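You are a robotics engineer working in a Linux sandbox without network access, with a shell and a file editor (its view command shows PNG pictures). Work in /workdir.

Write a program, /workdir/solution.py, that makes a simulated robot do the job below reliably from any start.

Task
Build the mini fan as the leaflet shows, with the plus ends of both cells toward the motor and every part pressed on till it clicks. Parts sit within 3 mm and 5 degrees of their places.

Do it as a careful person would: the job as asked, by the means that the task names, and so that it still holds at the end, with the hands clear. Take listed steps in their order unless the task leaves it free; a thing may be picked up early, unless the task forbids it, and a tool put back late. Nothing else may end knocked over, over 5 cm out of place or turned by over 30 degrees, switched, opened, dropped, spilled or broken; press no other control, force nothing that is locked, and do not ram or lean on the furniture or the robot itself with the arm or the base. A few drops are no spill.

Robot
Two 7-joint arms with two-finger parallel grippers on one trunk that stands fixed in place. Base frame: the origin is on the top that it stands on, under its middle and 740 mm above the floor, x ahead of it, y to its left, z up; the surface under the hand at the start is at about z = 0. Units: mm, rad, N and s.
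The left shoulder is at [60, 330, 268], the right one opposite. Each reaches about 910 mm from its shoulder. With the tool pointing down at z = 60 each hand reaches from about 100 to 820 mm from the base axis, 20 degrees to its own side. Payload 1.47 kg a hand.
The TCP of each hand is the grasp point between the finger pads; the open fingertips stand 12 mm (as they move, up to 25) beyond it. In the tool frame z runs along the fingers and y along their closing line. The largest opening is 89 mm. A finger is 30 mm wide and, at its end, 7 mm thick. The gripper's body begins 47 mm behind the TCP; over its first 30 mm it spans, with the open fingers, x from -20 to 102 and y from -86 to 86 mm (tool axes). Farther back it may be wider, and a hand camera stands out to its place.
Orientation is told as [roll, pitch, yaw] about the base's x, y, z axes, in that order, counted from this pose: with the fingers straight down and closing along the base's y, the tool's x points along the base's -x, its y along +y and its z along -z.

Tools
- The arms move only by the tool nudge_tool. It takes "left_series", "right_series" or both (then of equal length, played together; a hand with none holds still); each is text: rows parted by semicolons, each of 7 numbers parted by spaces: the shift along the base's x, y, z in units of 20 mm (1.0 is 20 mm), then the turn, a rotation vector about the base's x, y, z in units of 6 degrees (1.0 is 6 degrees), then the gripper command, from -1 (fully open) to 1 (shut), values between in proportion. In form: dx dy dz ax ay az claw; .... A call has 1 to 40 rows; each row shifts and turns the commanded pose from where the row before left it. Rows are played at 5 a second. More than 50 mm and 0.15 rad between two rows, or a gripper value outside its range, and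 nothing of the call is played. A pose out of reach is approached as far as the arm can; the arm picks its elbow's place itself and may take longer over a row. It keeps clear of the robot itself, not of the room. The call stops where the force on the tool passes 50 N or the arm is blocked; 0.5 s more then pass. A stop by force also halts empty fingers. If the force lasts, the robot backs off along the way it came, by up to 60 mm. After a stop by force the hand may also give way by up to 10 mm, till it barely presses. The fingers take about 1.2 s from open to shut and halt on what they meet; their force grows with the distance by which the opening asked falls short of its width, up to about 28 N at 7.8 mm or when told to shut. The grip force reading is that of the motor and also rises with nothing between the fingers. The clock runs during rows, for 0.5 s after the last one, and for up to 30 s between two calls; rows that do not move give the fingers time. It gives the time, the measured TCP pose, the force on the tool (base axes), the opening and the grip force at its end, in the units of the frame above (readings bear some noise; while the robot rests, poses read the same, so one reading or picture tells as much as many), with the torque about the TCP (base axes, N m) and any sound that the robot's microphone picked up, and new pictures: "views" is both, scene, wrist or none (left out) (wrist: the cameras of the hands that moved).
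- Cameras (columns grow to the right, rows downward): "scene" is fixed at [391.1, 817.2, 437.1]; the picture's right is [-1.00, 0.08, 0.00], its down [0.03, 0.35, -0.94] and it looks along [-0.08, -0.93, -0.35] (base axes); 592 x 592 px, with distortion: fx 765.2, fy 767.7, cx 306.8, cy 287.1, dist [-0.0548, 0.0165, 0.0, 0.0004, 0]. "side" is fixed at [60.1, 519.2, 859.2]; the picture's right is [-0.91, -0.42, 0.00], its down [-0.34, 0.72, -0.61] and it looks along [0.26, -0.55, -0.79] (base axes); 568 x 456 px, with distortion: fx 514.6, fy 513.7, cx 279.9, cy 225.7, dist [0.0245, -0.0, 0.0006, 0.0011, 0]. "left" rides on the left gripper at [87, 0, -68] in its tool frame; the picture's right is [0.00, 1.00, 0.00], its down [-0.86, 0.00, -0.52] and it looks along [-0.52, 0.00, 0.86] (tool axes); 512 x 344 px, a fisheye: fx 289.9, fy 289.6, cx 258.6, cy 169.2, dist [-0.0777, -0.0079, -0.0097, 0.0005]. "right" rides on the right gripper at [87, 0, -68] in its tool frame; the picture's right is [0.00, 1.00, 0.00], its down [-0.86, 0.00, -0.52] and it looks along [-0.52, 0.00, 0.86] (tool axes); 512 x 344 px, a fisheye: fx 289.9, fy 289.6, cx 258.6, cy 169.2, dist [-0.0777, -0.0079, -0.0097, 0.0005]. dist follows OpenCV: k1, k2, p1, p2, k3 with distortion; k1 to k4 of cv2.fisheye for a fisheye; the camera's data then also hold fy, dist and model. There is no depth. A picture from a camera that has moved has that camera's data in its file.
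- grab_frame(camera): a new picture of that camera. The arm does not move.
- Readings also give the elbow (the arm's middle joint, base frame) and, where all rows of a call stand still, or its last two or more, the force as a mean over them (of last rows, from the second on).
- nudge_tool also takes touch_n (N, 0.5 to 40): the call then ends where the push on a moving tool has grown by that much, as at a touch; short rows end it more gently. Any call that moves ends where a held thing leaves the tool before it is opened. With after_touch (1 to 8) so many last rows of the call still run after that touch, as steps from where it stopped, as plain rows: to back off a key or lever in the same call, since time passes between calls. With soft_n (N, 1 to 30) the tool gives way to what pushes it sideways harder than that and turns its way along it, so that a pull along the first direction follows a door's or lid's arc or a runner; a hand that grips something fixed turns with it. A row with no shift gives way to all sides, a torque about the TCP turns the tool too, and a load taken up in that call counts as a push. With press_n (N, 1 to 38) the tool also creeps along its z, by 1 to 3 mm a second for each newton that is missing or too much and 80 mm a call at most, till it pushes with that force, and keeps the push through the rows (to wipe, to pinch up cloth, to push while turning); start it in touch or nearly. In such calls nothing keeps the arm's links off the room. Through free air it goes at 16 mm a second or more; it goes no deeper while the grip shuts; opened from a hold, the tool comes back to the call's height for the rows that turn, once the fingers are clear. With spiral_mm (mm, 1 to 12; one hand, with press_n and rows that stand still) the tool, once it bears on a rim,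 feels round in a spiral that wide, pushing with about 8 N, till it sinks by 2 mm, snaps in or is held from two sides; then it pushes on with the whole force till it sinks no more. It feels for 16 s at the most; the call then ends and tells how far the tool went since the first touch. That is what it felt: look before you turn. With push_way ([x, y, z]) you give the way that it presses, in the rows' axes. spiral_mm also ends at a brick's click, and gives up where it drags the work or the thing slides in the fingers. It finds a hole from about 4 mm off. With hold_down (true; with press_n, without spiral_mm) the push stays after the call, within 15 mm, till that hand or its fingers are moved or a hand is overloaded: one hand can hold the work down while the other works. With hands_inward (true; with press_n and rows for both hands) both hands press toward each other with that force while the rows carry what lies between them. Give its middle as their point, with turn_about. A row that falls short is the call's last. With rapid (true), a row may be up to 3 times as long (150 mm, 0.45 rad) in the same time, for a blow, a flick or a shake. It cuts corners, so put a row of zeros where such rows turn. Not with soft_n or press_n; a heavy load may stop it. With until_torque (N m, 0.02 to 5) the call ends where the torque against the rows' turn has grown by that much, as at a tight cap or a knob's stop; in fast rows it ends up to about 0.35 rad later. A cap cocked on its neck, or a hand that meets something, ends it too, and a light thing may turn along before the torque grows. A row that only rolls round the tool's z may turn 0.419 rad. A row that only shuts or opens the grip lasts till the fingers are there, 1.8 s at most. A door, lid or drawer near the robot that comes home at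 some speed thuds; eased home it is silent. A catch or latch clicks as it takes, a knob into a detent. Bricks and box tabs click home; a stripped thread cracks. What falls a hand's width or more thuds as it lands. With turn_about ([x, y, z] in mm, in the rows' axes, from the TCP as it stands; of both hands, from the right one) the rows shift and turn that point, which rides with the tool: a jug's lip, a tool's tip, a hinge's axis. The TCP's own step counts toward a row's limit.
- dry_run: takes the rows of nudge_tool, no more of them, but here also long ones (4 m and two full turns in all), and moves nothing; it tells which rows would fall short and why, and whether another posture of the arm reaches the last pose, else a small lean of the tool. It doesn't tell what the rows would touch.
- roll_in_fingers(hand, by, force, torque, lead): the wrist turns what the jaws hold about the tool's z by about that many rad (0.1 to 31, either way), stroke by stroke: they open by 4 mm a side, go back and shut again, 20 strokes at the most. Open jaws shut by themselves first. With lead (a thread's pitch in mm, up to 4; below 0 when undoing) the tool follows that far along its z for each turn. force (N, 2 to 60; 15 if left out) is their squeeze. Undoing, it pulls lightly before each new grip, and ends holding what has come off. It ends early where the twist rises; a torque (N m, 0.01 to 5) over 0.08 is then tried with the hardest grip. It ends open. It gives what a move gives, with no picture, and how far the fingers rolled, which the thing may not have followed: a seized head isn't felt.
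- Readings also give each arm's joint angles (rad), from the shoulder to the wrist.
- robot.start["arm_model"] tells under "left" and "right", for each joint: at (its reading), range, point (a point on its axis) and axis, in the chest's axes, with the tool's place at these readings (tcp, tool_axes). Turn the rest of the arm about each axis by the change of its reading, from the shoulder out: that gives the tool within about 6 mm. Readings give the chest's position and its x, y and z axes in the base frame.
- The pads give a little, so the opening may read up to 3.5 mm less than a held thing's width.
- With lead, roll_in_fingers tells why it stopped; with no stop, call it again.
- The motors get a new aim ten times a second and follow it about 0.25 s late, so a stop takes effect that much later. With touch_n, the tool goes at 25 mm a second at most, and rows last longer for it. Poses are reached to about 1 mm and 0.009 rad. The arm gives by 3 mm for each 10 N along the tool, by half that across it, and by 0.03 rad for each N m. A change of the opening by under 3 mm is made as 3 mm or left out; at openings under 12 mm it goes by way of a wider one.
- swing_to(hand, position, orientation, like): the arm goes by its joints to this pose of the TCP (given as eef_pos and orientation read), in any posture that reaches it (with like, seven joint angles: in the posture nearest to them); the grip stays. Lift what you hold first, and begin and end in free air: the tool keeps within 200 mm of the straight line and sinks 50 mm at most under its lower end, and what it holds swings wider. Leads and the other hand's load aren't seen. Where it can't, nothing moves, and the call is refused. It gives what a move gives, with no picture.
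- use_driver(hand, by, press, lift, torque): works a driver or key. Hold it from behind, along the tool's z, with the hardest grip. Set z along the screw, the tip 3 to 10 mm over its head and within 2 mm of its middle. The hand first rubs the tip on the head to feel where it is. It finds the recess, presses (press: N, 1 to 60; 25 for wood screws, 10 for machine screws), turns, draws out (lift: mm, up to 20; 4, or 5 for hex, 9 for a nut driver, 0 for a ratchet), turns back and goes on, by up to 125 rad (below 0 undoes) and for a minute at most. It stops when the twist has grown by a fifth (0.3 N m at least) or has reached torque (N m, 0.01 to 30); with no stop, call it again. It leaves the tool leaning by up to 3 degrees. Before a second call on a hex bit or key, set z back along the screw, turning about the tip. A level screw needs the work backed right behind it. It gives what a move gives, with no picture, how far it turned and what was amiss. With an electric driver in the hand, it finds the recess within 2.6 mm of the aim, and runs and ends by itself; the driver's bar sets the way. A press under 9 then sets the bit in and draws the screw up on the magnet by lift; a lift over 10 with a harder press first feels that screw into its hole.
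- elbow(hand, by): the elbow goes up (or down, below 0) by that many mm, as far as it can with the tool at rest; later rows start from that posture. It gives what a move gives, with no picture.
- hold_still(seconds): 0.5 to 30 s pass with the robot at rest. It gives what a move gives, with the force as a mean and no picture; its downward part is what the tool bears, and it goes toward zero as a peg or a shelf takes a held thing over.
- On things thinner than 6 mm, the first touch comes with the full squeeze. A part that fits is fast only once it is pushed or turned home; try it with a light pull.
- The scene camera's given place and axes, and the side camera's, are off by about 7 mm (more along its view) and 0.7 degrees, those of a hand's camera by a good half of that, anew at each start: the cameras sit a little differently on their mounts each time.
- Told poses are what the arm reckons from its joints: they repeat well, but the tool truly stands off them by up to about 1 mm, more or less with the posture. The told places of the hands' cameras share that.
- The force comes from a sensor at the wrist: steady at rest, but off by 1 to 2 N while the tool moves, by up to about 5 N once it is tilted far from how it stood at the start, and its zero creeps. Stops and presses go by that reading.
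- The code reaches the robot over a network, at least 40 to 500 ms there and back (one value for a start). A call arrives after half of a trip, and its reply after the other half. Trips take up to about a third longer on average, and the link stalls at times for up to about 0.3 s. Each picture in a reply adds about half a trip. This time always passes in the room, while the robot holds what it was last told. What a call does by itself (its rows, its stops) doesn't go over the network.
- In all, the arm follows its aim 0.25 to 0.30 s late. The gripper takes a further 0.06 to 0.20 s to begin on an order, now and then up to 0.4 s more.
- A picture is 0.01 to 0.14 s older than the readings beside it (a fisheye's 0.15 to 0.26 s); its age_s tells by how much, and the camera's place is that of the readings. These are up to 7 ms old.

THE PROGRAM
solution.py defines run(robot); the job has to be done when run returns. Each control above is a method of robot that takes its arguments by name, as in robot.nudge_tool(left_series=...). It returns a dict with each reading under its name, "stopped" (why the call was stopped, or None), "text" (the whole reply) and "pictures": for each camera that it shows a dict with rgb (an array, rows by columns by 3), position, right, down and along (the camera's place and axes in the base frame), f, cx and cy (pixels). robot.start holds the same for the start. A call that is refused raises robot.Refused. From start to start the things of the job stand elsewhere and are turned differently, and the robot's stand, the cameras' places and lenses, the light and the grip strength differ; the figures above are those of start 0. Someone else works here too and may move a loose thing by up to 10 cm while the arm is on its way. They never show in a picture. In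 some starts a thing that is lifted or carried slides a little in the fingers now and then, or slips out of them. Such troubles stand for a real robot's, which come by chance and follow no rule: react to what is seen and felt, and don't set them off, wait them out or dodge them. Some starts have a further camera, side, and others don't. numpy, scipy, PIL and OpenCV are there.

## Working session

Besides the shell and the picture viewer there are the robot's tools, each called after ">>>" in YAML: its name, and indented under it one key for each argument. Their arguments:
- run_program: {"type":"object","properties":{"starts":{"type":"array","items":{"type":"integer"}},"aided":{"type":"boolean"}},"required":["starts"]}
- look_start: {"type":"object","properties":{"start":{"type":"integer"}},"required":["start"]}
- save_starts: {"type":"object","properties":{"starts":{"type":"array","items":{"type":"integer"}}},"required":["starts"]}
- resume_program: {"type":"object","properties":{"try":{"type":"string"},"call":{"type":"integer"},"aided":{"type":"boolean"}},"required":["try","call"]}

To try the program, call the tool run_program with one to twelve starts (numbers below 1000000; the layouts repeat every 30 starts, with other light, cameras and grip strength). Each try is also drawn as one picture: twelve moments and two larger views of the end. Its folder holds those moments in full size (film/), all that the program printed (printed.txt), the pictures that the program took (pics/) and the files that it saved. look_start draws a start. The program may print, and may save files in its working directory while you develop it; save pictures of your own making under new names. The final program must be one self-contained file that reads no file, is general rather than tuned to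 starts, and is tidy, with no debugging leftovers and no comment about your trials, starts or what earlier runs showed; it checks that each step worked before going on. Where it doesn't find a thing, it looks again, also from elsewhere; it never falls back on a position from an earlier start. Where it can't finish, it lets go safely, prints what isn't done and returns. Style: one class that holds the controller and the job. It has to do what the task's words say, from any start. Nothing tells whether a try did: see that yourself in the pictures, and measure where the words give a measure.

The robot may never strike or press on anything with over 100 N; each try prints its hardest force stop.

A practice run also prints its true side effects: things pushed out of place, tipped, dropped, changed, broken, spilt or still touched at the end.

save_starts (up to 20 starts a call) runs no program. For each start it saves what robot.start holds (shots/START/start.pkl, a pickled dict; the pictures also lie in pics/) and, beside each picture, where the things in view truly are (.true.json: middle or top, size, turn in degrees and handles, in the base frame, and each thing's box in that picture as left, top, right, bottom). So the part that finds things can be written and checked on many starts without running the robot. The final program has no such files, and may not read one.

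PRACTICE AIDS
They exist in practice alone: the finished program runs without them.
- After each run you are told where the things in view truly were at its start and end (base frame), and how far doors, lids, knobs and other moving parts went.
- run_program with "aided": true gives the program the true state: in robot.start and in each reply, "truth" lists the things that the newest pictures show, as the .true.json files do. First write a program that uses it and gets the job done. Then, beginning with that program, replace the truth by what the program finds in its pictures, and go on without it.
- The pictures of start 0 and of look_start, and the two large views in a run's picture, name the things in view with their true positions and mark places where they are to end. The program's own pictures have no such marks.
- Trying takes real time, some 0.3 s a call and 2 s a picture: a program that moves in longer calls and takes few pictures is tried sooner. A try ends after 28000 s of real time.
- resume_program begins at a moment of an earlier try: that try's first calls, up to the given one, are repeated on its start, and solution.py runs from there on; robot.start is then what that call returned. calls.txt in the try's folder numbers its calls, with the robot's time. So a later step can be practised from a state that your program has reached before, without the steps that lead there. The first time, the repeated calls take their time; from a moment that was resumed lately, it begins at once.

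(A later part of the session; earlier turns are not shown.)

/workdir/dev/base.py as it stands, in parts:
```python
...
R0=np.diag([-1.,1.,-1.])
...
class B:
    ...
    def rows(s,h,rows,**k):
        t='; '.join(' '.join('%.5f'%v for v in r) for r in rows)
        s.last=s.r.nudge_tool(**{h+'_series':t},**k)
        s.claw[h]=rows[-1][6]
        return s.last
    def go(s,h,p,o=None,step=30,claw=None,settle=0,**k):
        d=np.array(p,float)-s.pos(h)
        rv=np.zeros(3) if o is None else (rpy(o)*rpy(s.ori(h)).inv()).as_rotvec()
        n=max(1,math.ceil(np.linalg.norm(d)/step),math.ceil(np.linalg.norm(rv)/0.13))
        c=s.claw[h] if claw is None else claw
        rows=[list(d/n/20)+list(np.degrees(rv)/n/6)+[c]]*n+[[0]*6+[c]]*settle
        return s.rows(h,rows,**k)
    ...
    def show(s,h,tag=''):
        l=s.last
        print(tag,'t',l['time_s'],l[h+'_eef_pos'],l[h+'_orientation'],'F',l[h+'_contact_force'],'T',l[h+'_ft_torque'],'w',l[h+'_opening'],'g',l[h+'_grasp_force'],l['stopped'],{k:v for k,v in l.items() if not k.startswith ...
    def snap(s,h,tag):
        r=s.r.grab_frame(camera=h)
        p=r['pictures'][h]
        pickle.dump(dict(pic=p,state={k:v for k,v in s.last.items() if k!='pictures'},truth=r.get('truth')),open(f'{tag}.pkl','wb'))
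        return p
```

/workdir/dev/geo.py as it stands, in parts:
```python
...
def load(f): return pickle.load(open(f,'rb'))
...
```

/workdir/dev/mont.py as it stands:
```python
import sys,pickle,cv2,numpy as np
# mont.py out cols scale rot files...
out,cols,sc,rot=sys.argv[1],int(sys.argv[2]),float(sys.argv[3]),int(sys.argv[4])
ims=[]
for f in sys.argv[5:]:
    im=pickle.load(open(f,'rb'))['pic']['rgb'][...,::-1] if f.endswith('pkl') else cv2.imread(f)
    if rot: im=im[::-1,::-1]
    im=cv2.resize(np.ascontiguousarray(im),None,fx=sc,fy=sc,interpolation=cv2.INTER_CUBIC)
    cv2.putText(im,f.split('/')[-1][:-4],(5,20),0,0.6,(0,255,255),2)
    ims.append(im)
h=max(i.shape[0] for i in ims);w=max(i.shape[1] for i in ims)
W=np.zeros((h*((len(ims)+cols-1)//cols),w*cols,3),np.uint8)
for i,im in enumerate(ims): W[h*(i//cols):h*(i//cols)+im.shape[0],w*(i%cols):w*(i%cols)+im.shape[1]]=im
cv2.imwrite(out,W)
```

View /workdir/m1.png

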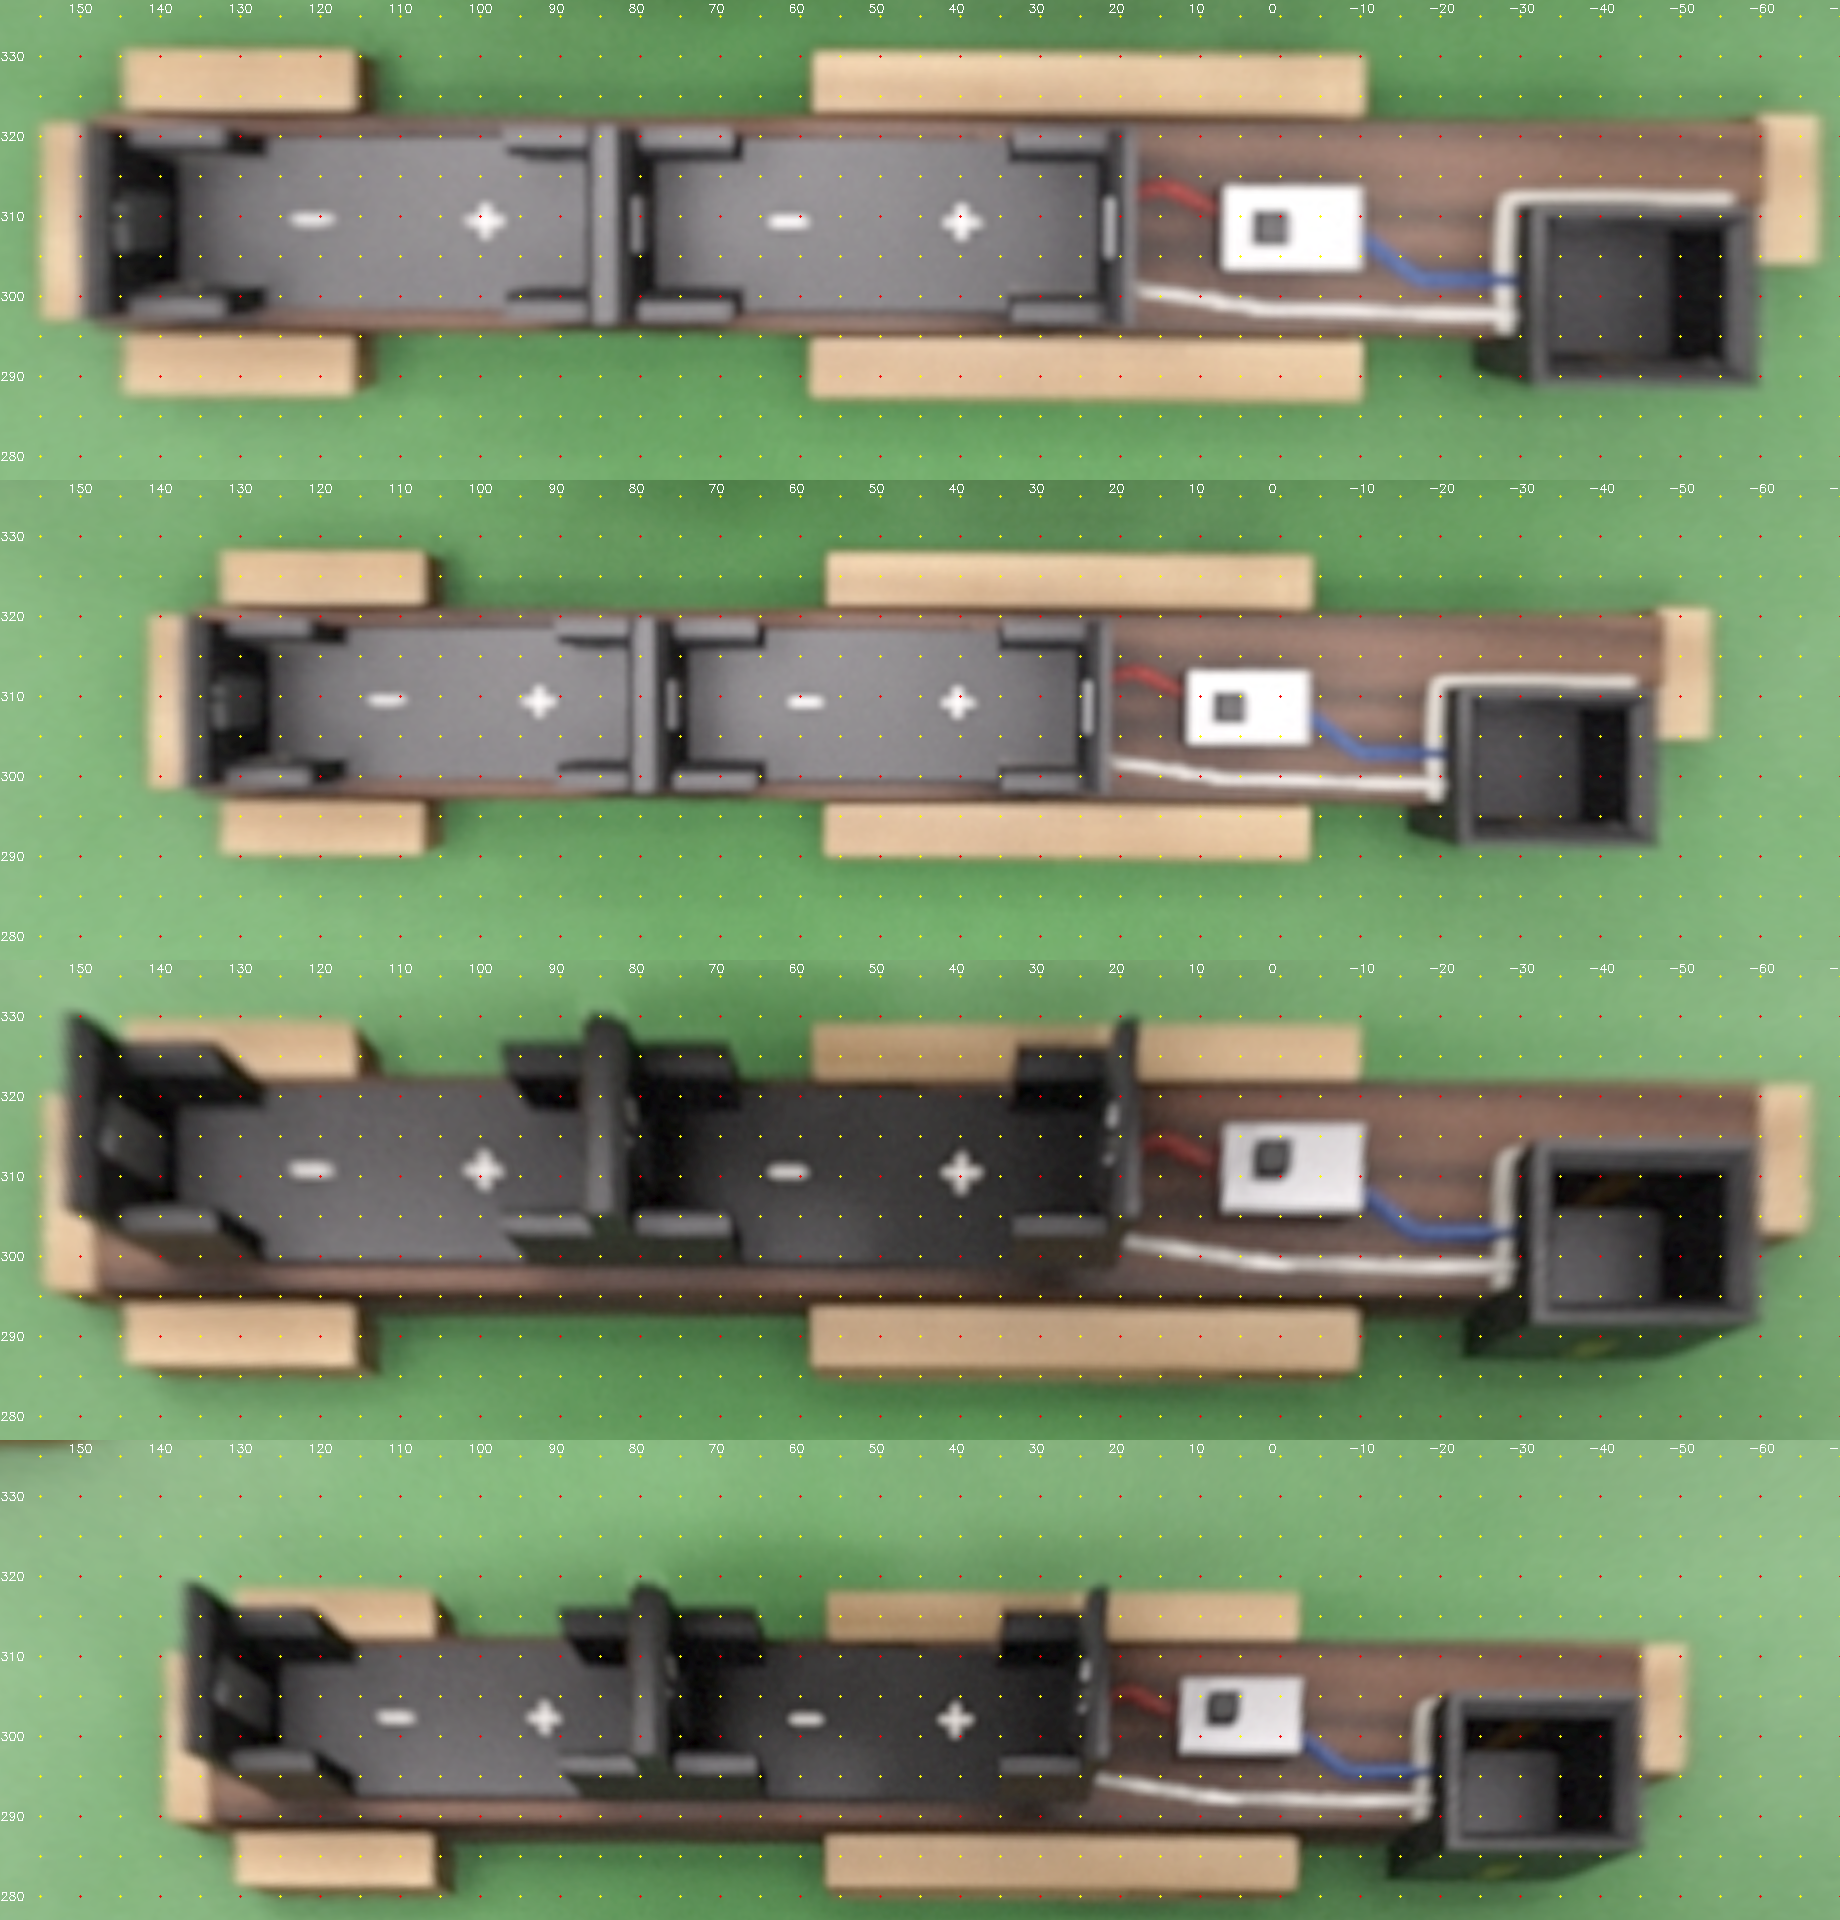

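>>> look_start:
  start: 25

```text
time_s: 0.0
left_eef_pos: [387.6, 55.9, 285.9]
left_orientation: [0.0, 0.0, 0.002]
left_contact_force: [0.0, 0.0, 0.0]
left_ft_torque: [0.0, 0.0, 0.0]
left_opening: 88.8
left_grasp_force: 0.1
left_joint angles: [0.572, -0.173, 0.115, 2.058, 0.021, 1.255, -2.461]
left_elbow: [58.1, 323.9, 566.0]
right_eef_pos: [398.8, -234.7, 285.5]
right_orientation: [0.0, -0.002, 0.0]
right_contact_force: [0.0, 0.0, 0.0]
right_ft_torque: [0.0, 0.0, 0.0]
right_opening: 88.8
right_grasp_force: 0.1
right_joint angles: [1.333, -0.693, -0.806, 2.264, -0.487, 1.417, -2.403]
right_elbow: [60.0, -494.1, 516.9]
chest position: [-0.1, -0.2, 267.8]
chest axes: [[1.0, 0.0004, 0.0], [-0.0004, 1.0, 0.0], [0.0, 0.0, 1.0]]
head pan, tilt: [-0.227, 1.061]
pictures: runs/004_start25/pics/000_scene.png, runs/004_start25/pics/000_right.png, runs/004_start25/pics/000_left.png, runs/004_start25/pics/000_side.png
```

```bash
cd /workdir; python3 dev/mont.py m1.png 2 1.5 0 runs/004_start25/pics/000_{scene,side,left,right}.png; python3 - <<'E'
import pickle,cv2,numpy as np,json
ims=[]
for s in range(40):
    d=pickle.load(open(f'shots/{s}/start.pkl','rb'))
    im=cv2.resize(d['pictures']['scene']['rgb'][...,::-1],(250,250),interpolation=cv2.INTER_AREA); cv2.putText(im,str(s),(3,20),0,.7,(0,0,255),2); ims.append(im)
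cv2.imwrite('m2.png',np.vstack([np.hstack(ims[i*8:i*8+8]) for i in range(5)]))
ims=[]
for s in range(20):
  for c in ('left','right'):
    d=pickle.load(open(f'shots/{s}/start.pkl','rb'))
    im=cv2.resize(d['pictures'][c]['rgb'][...,::-1],(256,172),interpolation=cv2.INTER_AREA); cv2.putText(im,str(s),(3,20),0,.7,(0,0,255),2); ims.append(im)
cv2.imwrite('m3.png',np.vstack([np.hstack(ims[i*8:i*8+8]) for i in range(5)]))
for s in range(12):
    d=pickle.load(open(f'shots/{s}/start.pkl','rb'))
    print(s,[ (d['pictures'][c]['f'],d['pictures'][c]['cx'],d['pictures'][c]['cy']) for c in ('left','right')],d['left_orientation'],d['right_orientation'],d['left_joint angles'],d['right_joint angles'])
E
```

```text
0 [(289.9, 258.6, 169.2), (289.9, 258.6, 169.2)] [0.0, 0.0, 0.002] [0.0, 0.0, 0.0] [-1.374, 1.161, 2.073, 2.014, -0.97, 1.801, -2.321] [0.274, 0.028, 0.19, 1.897, -0.005, 1.216, -2.676]
1 [(289.9, 258.6, 169.2), (289.9, 258.6, 169.2)] [-0.002, 0.0, 0.0] [0.0, 0.0, 0.002] [1.386, -0.869, -0.777, 2.227, -0.565, 1.606, -2.346] [0.833, -0.298, -0.176, 2.049, -0.052, 1.388, -2.47]
2 [(289.9, 258.6, 169.2), (289.9, 258.6, 169.2)] [0.0, -0.001, 0.002] [0.0, 0.002, 0.0] [1.417, -0.703, -0.871, 2.271, -0.525, 1.398, -2.36] [0.124, 0.105, 0.387, 1.805, -0.04, 1.241, -2.62]
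3 [(289.9, 258.6, 169.2), (289.9, 258.6, 169.2)] [-0.002, 0.0, 0.002] [0.0, 0.0, -0.002] [-0.791, -0.442, 0.346, 2.262, 0.152, 1.3, 2.627] [0.209, 0.33, 0.452, 1.487, -0.147, 1.358, -2.47]
4 [(289.9, 258.6, 169.2), (289.9, 258.6, 169.2)] [0.0, 0.0, 0.002] [0.0, 0.0, 0.0] [0.834, -0.38, -0.208, 1.998, -0.077, 1.515, -2.496] [1.309, -0.627, -0.812, 2.288, -0.452, 1.34, -2.429]
5 [(289.9, 258.6, 169.2), (289.9, 258.6, 169.2)] [-0.001, 0.002, 0.003] [0.0, -0.002, 0.0] [1.066, -0.405, -0.401, 2.154, -0.155, 1.367, -2.412] [1.433, -0.525, -0.85, 2.121, -0.394, 1.4, -2.416]
6 [(289.9, 258.6, 169.2), (289.9, 258.6, 169.2)] [0.0, -0.001, 0.002] [0.0, 0.0, 0.002] [0.665, -0.377, -0.283, 2.204, -0.106, 1.3, -2.71] [1.033, -0.398, -0.361, 2.033, -0.138, 1.484, -2.433]
7 [(289.9, 258.6, 169.2), (289.9, 258.6, 169.2)] [-0.003, -0.004, -0.002] [0.002, 0.002, 0.002] [1.433, -0.77, -0.81, 2.169, -0.529, 1.559, -2.351] [0.979, -0.358, -0.323, 2.147, -0.112, 1.337, -2.44]
8 [(289.9, 258.6, 169.2), (289.9, 258.6, 169.2)] [0.002, -0.002, 0.002] [0.0, 0.0, 0.0] [1.396, -0.744, -1.098, 2.063, -0.651, 1.494, -2.648] [0.515, 0.017, 0.086, 1.686, -0.002, 1.436, -2.541]
9 [(289.9, 258.6, 169.2), (289.9, 258.6, 169.2)] [0.0, 0.0, 0.002] [0.002, 0.002, 0.0] [0.916, -0.541, -0.312, 2.149, -0.159, 1.511, -2.484] [1.012, -0.408, -0.347, 2.014, -0.133, 1.515, -2.442]
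10 [(289.9, 258.6, 169.2), (289.9, 258.6, 169.2)] [0.002, 0.002, 0.0] [0.0, -0.002, 0.002] [0.674, -0.34, -0.272, 2.162, -0.094, 1.309, -2.702] [1.117, -0.529, -0.436, 2.084, -0.216, 1.543, -2.403]
11 [(289.9, 258.6, 169.2), (289.9, 258.6, 169.2)] [0.002, -0.004, 0.0] [0.0, 0.0, 0.002] [1.382, -0.869, -0.82, 2.306, -0.597, 1.522, -2.332] [0.99, -0.316, -0.307, 1.939, -0.094, 1.504, -2.44]
```

View /workdir/m1.png

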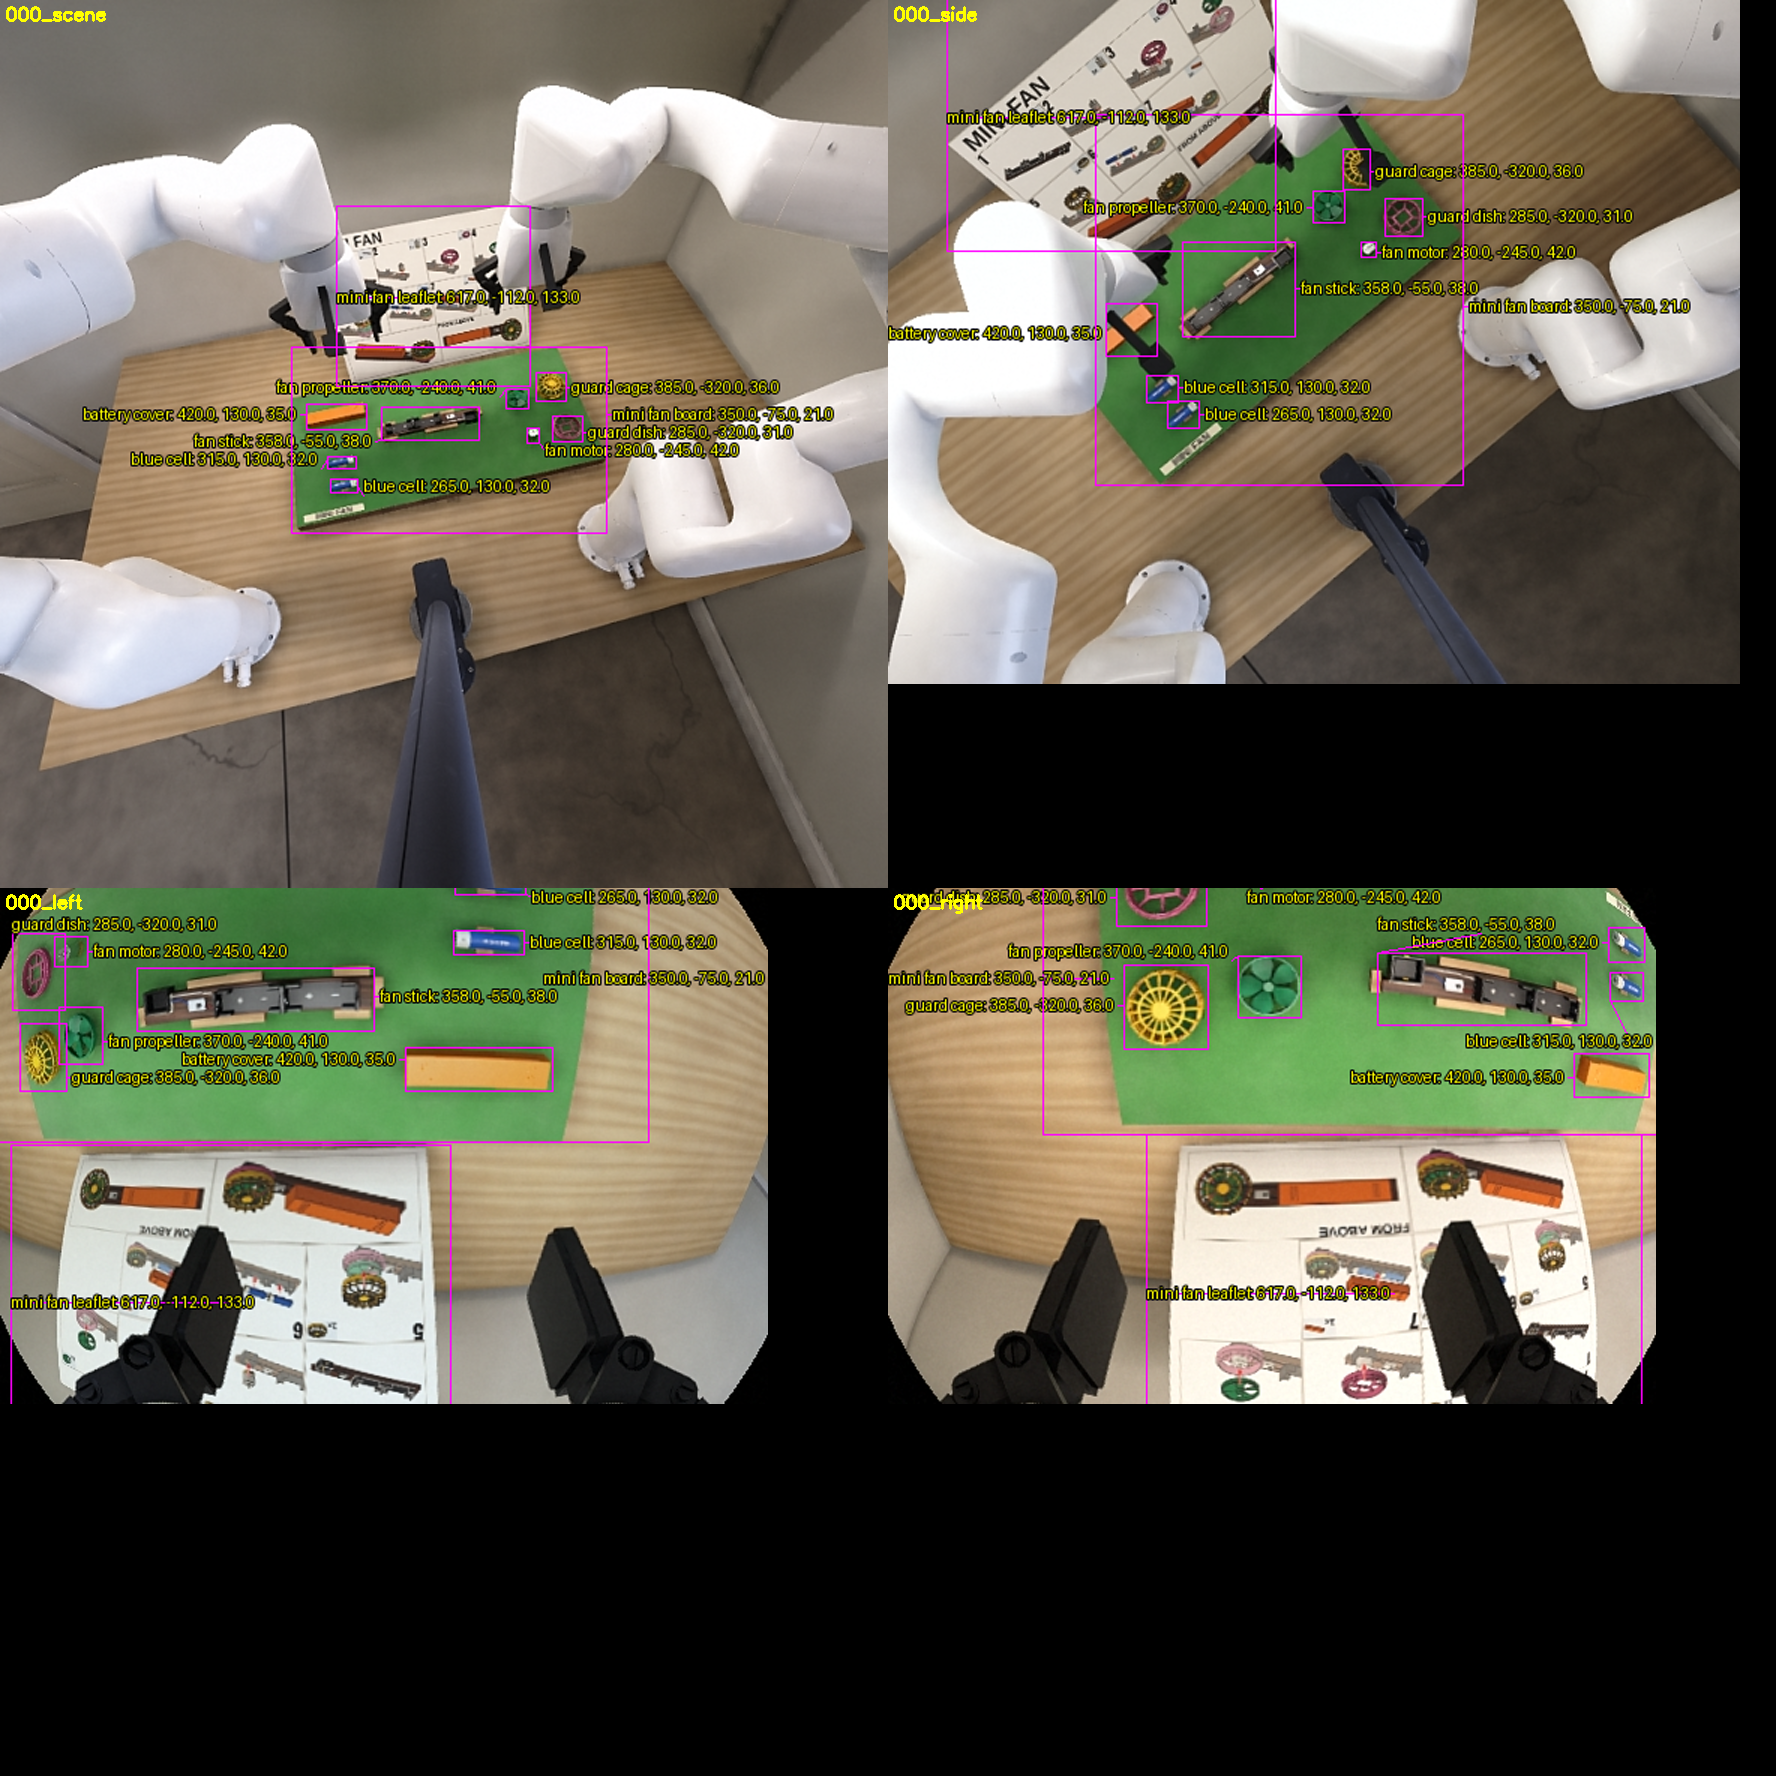

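View /workdir/m2.png

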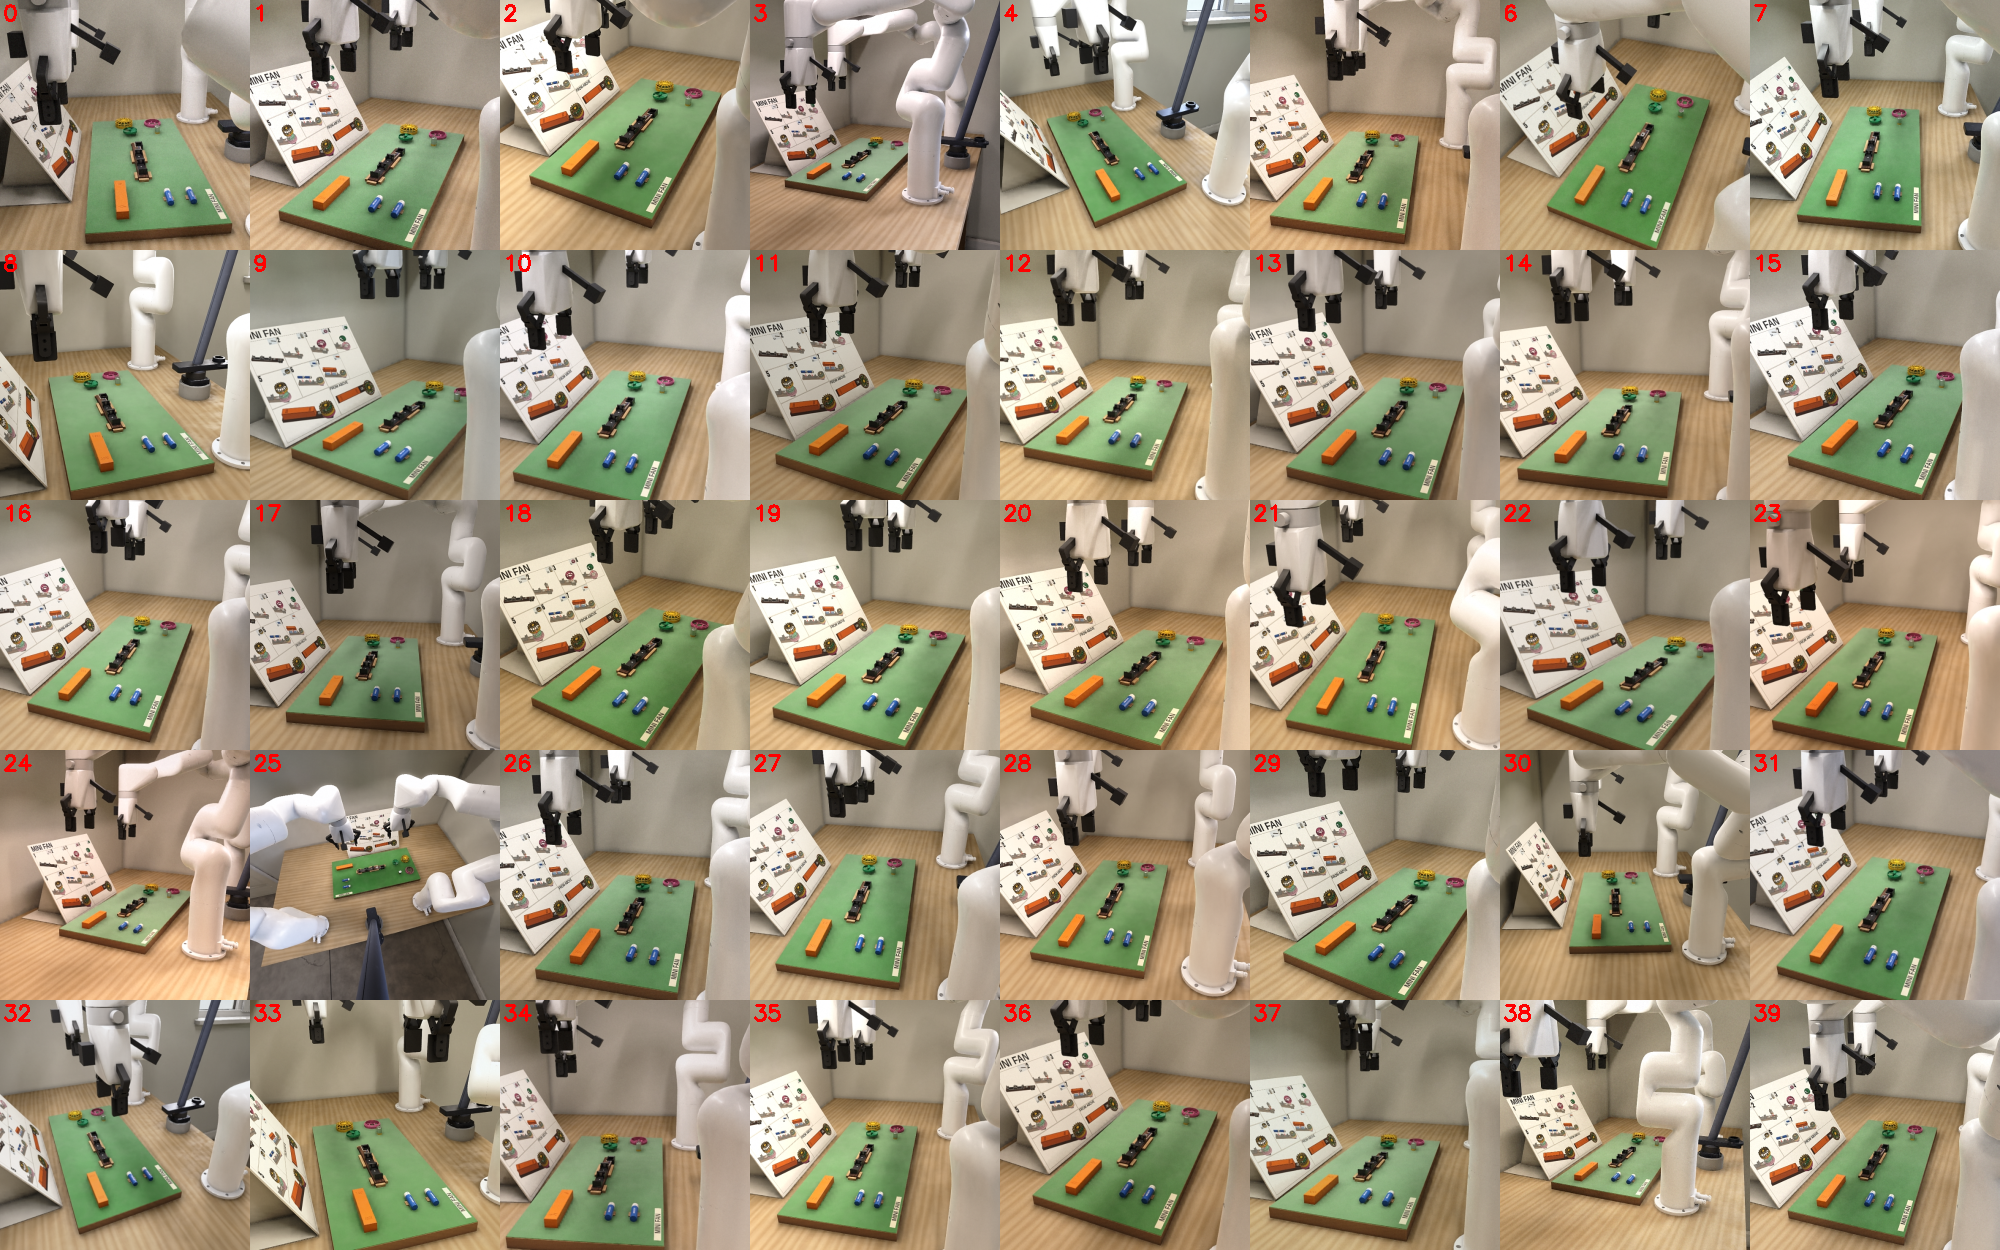

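View /workdir/m3.png

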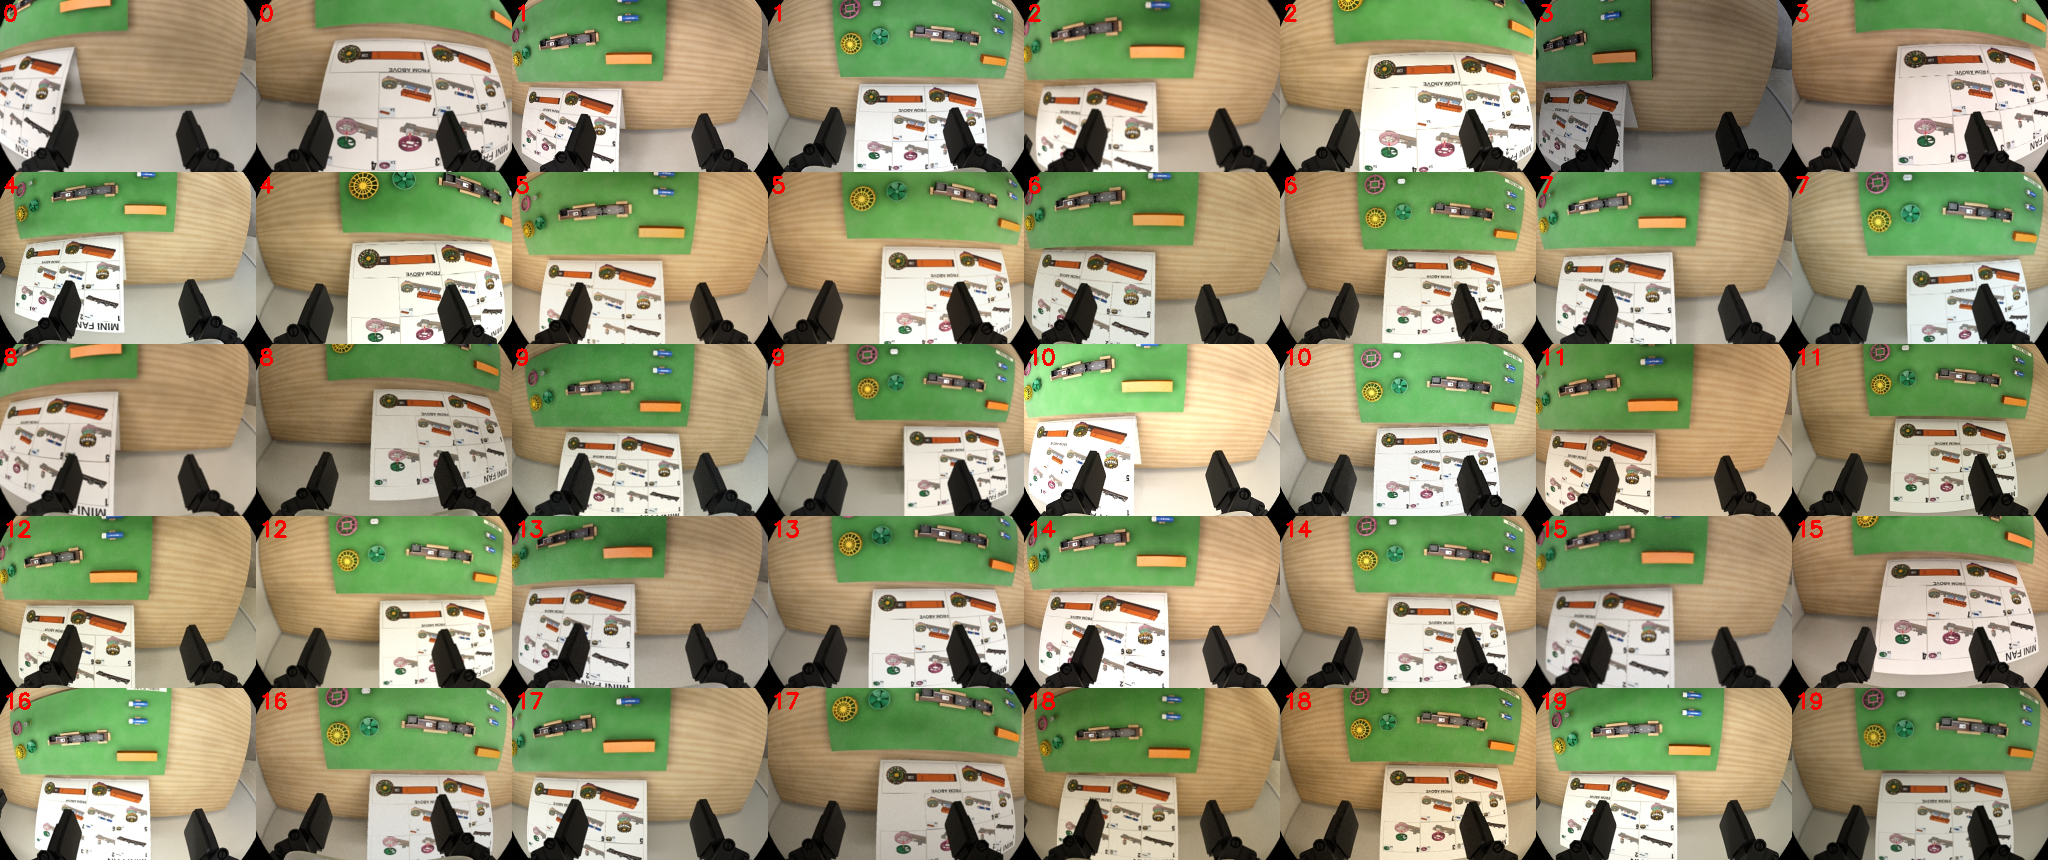

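```bash
cd /workdir; cat dev/base.py > solution.py; cat >> solution.py <<'E'
def run(robot):
    b=B(robot)
    h='right'
    b.go('left',[300,400,300],[0,0,0])
    b.go(h,[330,-30,150],[0,0,0]); b.show(h,'go')
    for i in range(3):
        b.rows(h,[[0,0,0,0,0,0,-1]]); b.show(h,'zero')
    for i in range(8):
        b.rows(h,[[0.3/20,0,0,0,0,0,-1]]); b.show(h,'+0.3x')
    for i in range(8):
        b.rows(h,[[0,-0.3/20,0,0,0,0,-1]]); b.show(h,'-0.3y')
    for i in range(6):
        b.go(h,[330,-30,150],[0,0,0]); b.show(h,'go')
    def view(tag,T,yaw,pitch,dist):
        R=(Rot.from_euler('z',yaw)*Rot.from_euler('y',pitch)).as_matrix()@R0
        cam=np.array([87,0,-68.]); al=np.array([-.517,0,.856])
        p=np.array(T)-R@(cam+al*dist)
        b.go(h,p,[0,pitch,yaw],settle=1); b.show(h,tag); b.snap(h,tag)
    k=0
    for T in [(305,-25,40),(310,80,40)]:
        for yaw,pitch,d in [(0,0,150),(0,0.54,150),(0.8,0.54,150),(1.57,0.54,150),(1.57,0,150),(1.57,-0.3,165),(0.8,0,150),(0,-0.3,165),(-0.8,0,150),(-1.57,0,150),(-1.57,0.54,150),(-0.8,0.54,150)]:
            view(f'v{k:02d}',T,yaw,pitch,d); k+=1
    b.go(h,[330,-30,150],[0,0,0])
    for nm,T in dict(motor=(230,-145,45),dish=(235,-220,35),cage=(335,-220,40),prop=(320,-140,42)).items():
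        for j,(yaw,pitch,d) in enumerate([(0,0.54,145),(0,-0.45,170),(-1.57,-0.45,170),(-1.57,0.54,145)]):
            view(f'{nm}{j}',T,yaw,pitch,d)
        b.go(h,[330,-130,150],[0,0,0])
E
```

```text
(no output)
```

>>> run_program:
  starts: [0]
  aided: true

```text
start 0: the program ran to its end; ended at 134 s after 112 calls; force stops 0; side effects: none; picture: runs/005_start0/film.png
truly, at the start (base frame, mm): fan motor middle [230.0, -145.0, 42.0], turned -90.0 degrees; guard dish middle [235.0, -220.0, 31.0], turned -90.0 degrees; fan propeller middle [320.0, -140.0, 41.0], turned -90.0 degrees; guard cage middle [335.0, -220.0, 36.0], turned -90.0 degrees; blue cell middle [215.0, 230.0, 32.0], turned -90.0 degrees; blue cell middle [265.0, 230.0, 32.0], turned -90.0 degrees; battery cover middle [370.0, 230.0, 35.0], turned -90.0 degrees; mini fan leaflet middle [580.0, -24.0, 133.0], turned -90.0 degrees; fan stick middle [307.0, 45.0, 38.0], turned -90.0 degrees; mini fan board middle [300.0, 25.0, 21.0], turned -90.0 degrees
truly, at the end (base frame, mm): fan motor middle [230.0, -145.0, 42.0], turned -90.0 degrees; guard dish middle [235.0, -220.0, 31.0], turned -90.0 degrees; fan propeller middle [320.0, -140.0, 41.0], turned -90.0 degrees; guard cage middle [335.0, -220.0, 36.0], turned -90.0 degrees; blue cell middle [215.0, 230.0, 32.0], turned -90.0 degrees; blue cell middle [265.0, 230.0, 32.0], turned -90.0 degrees; battery cover middle [370.0, 230.0, 35.0], turned -90.0 degrees; mini fan board middle [300.0, 25.0, 21.0], turned -90.0 degrees; fan stick middle [307.0, 45.0, 38.0], turned -90.0 degrees; mini fan leaflet middle [580.0, -24.0, 133.0], turned -90.0 degrees
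 0.004] F [0.0, -0.2, -0.2] T [0.04, -0.02, -0.01] w 88.7 g 0.1 None {}
v20 t 69.4 [316.8, 73.2, 100.2] [0.003, 0.0, -0.806] F [-0.2, -0.1, 0.0] T [0.02, -0.04, -0.01] w 88.7 g 0.0 None {}
v21 t 71.6 [310.8, 71.0, 99.8] [0.002, -0.002, -1.567] F [0.0, -0.3, -0.1] T [0.04, 0.01, -0.01] w 88.7 g 0.1 None {}
v22 t 73.6 [309.4, 40.7, 86.7] [-0.005, 0.543, -1.567] F [0.1, -0.3, 0.1] T [0.04, 0.0, -0.02] w 88.7 g 0.0 None {}
v23 t 75.7 [336.8, 52.2, 87.2] [-0.002, 0.539, -0.803] F [-0.4, 0.0, 0.1] T [0.0, -0.04, -0.04] w 88.7 g 0.0 None {}
motor0 t 79.9 [269.4, -144.5, 87.1] [0.007, 0.538, -0.002] F [-0.4, 0.1, -0.3] T [-0.01, -0.01, -0.02] w 88.7 g 0.0 None {}
motor1 t 83.2 [195.8, -145.3, 113.8] [-0.001, -0.447, -0.003] F [0.3, -0.5, 0.2] T [0.07, 0.04, 0.02] w 88.7 g 0.0 None {}
motor2 t 86.7 [229.8, -110.1, 113.7] [0.002, -0.456, -1.568] F [0.2, -0.2, -0.1] T [0.02, 0.04, -0.02] w 88.7 g 0.0 None {}
motor3 t 88.5 [229.6, -152.5, 99.1] [-0.003, 0.117, -1.569] F [-0.3, -0.1, -0.1] T [0.02, -0.04, -0.01] w 88.7 g 0.0 None {}
dish0 t 93.7 [273.8, -220.9, 76.9] [0.005, 0.541, 0.002] F [-0.2, -0.4, 0.0] T [0.05, 0.0, -0.05] w 88.7 g 0.0 None {}
dish1 t 96.4 [232.6, -220.6, 91.9] [0.002, -0.026, -0.004] F [-0.4, -0.5, -0.1] T [0.06, -0.06, -0.01] w 88.7 g 0.1 None {}
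dish2 t 100.0 [235.2, -185.3, 105.0] [-0.005, -0.447, -1.565] F [-0.1, 0.1, 0.1] T [-0.01, 0.01, -0.01] w 88.7 g 0.0 None {}
dish3 t 102.2 [235.0, -221.9, 91.0] [-0.002, 0.044, -1.571] F [-0.2, -0.4, -0.1] T [0.07, -0.02, -0.01] w 88.7 g 0.2 None {}
cage0 t 107.4 [375.1, -220.0, 82.4] [0.003, 0.539, 0.002] F [-0.2, 0.0, -0.4] T [-0.01, 0.03, -0.03] w 88.7 g 0.0 None {}
cage1 t 109.7 [309.2, -220.7, 106.0] [0.0, -0.336, 0.0] F [-0.1, -0.3, -0.2] T [0.04, -0.04, 0.0] w 88.7 g 0.1 None {}
cage2 t 113.3 [335.2, -185.2, 110.3] [0.0, -0.445, -1.569] F [-0.1, -0.1, -0.5] T [-0.03, -0.01, 0.0] w 88.7 g 0.0 None {}
cage3 t 116.0 [335.4, -257.9, 82.1] [0.0, 0.538, -1.569] F [0.0, -0.5, 0.0] T [0.06, 0.0, -0.02] w 88.7 g 0.1 None {}
prop0 t 121.2 [358.6, -140.6, 84.0] [-0.004, 0.544, -0.009] F [-0.2, -0.5, -0.2] T [0.06, 0.0, -0.06] w 88.7 g 0.1 None {}
prop1 t 123.8 [285.6, -139.4, 111.4] [-0.004, -0.456, 0.009] F [0.0, -0.3, 0.1] T [0.04, 0.0, 0.0] w 88.7 g 0.1 None {}
prop2 t 127.3 [320.0, -106.0, 111.3] [0.007, -0.45, -1.574] F [0.0, -0.6, -0.4] T [0.05, 0.0, -0.01] w 88.7 g 0.1 None {}
prop3 t 130.9 [320.4, -179.0, 84.3] [-0.005, 0.548, -1.574] F [-0.2, -0.4, 0.0] T [0.05, -0.02, -0.02] w 88.7 g 0.0 None {}
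```

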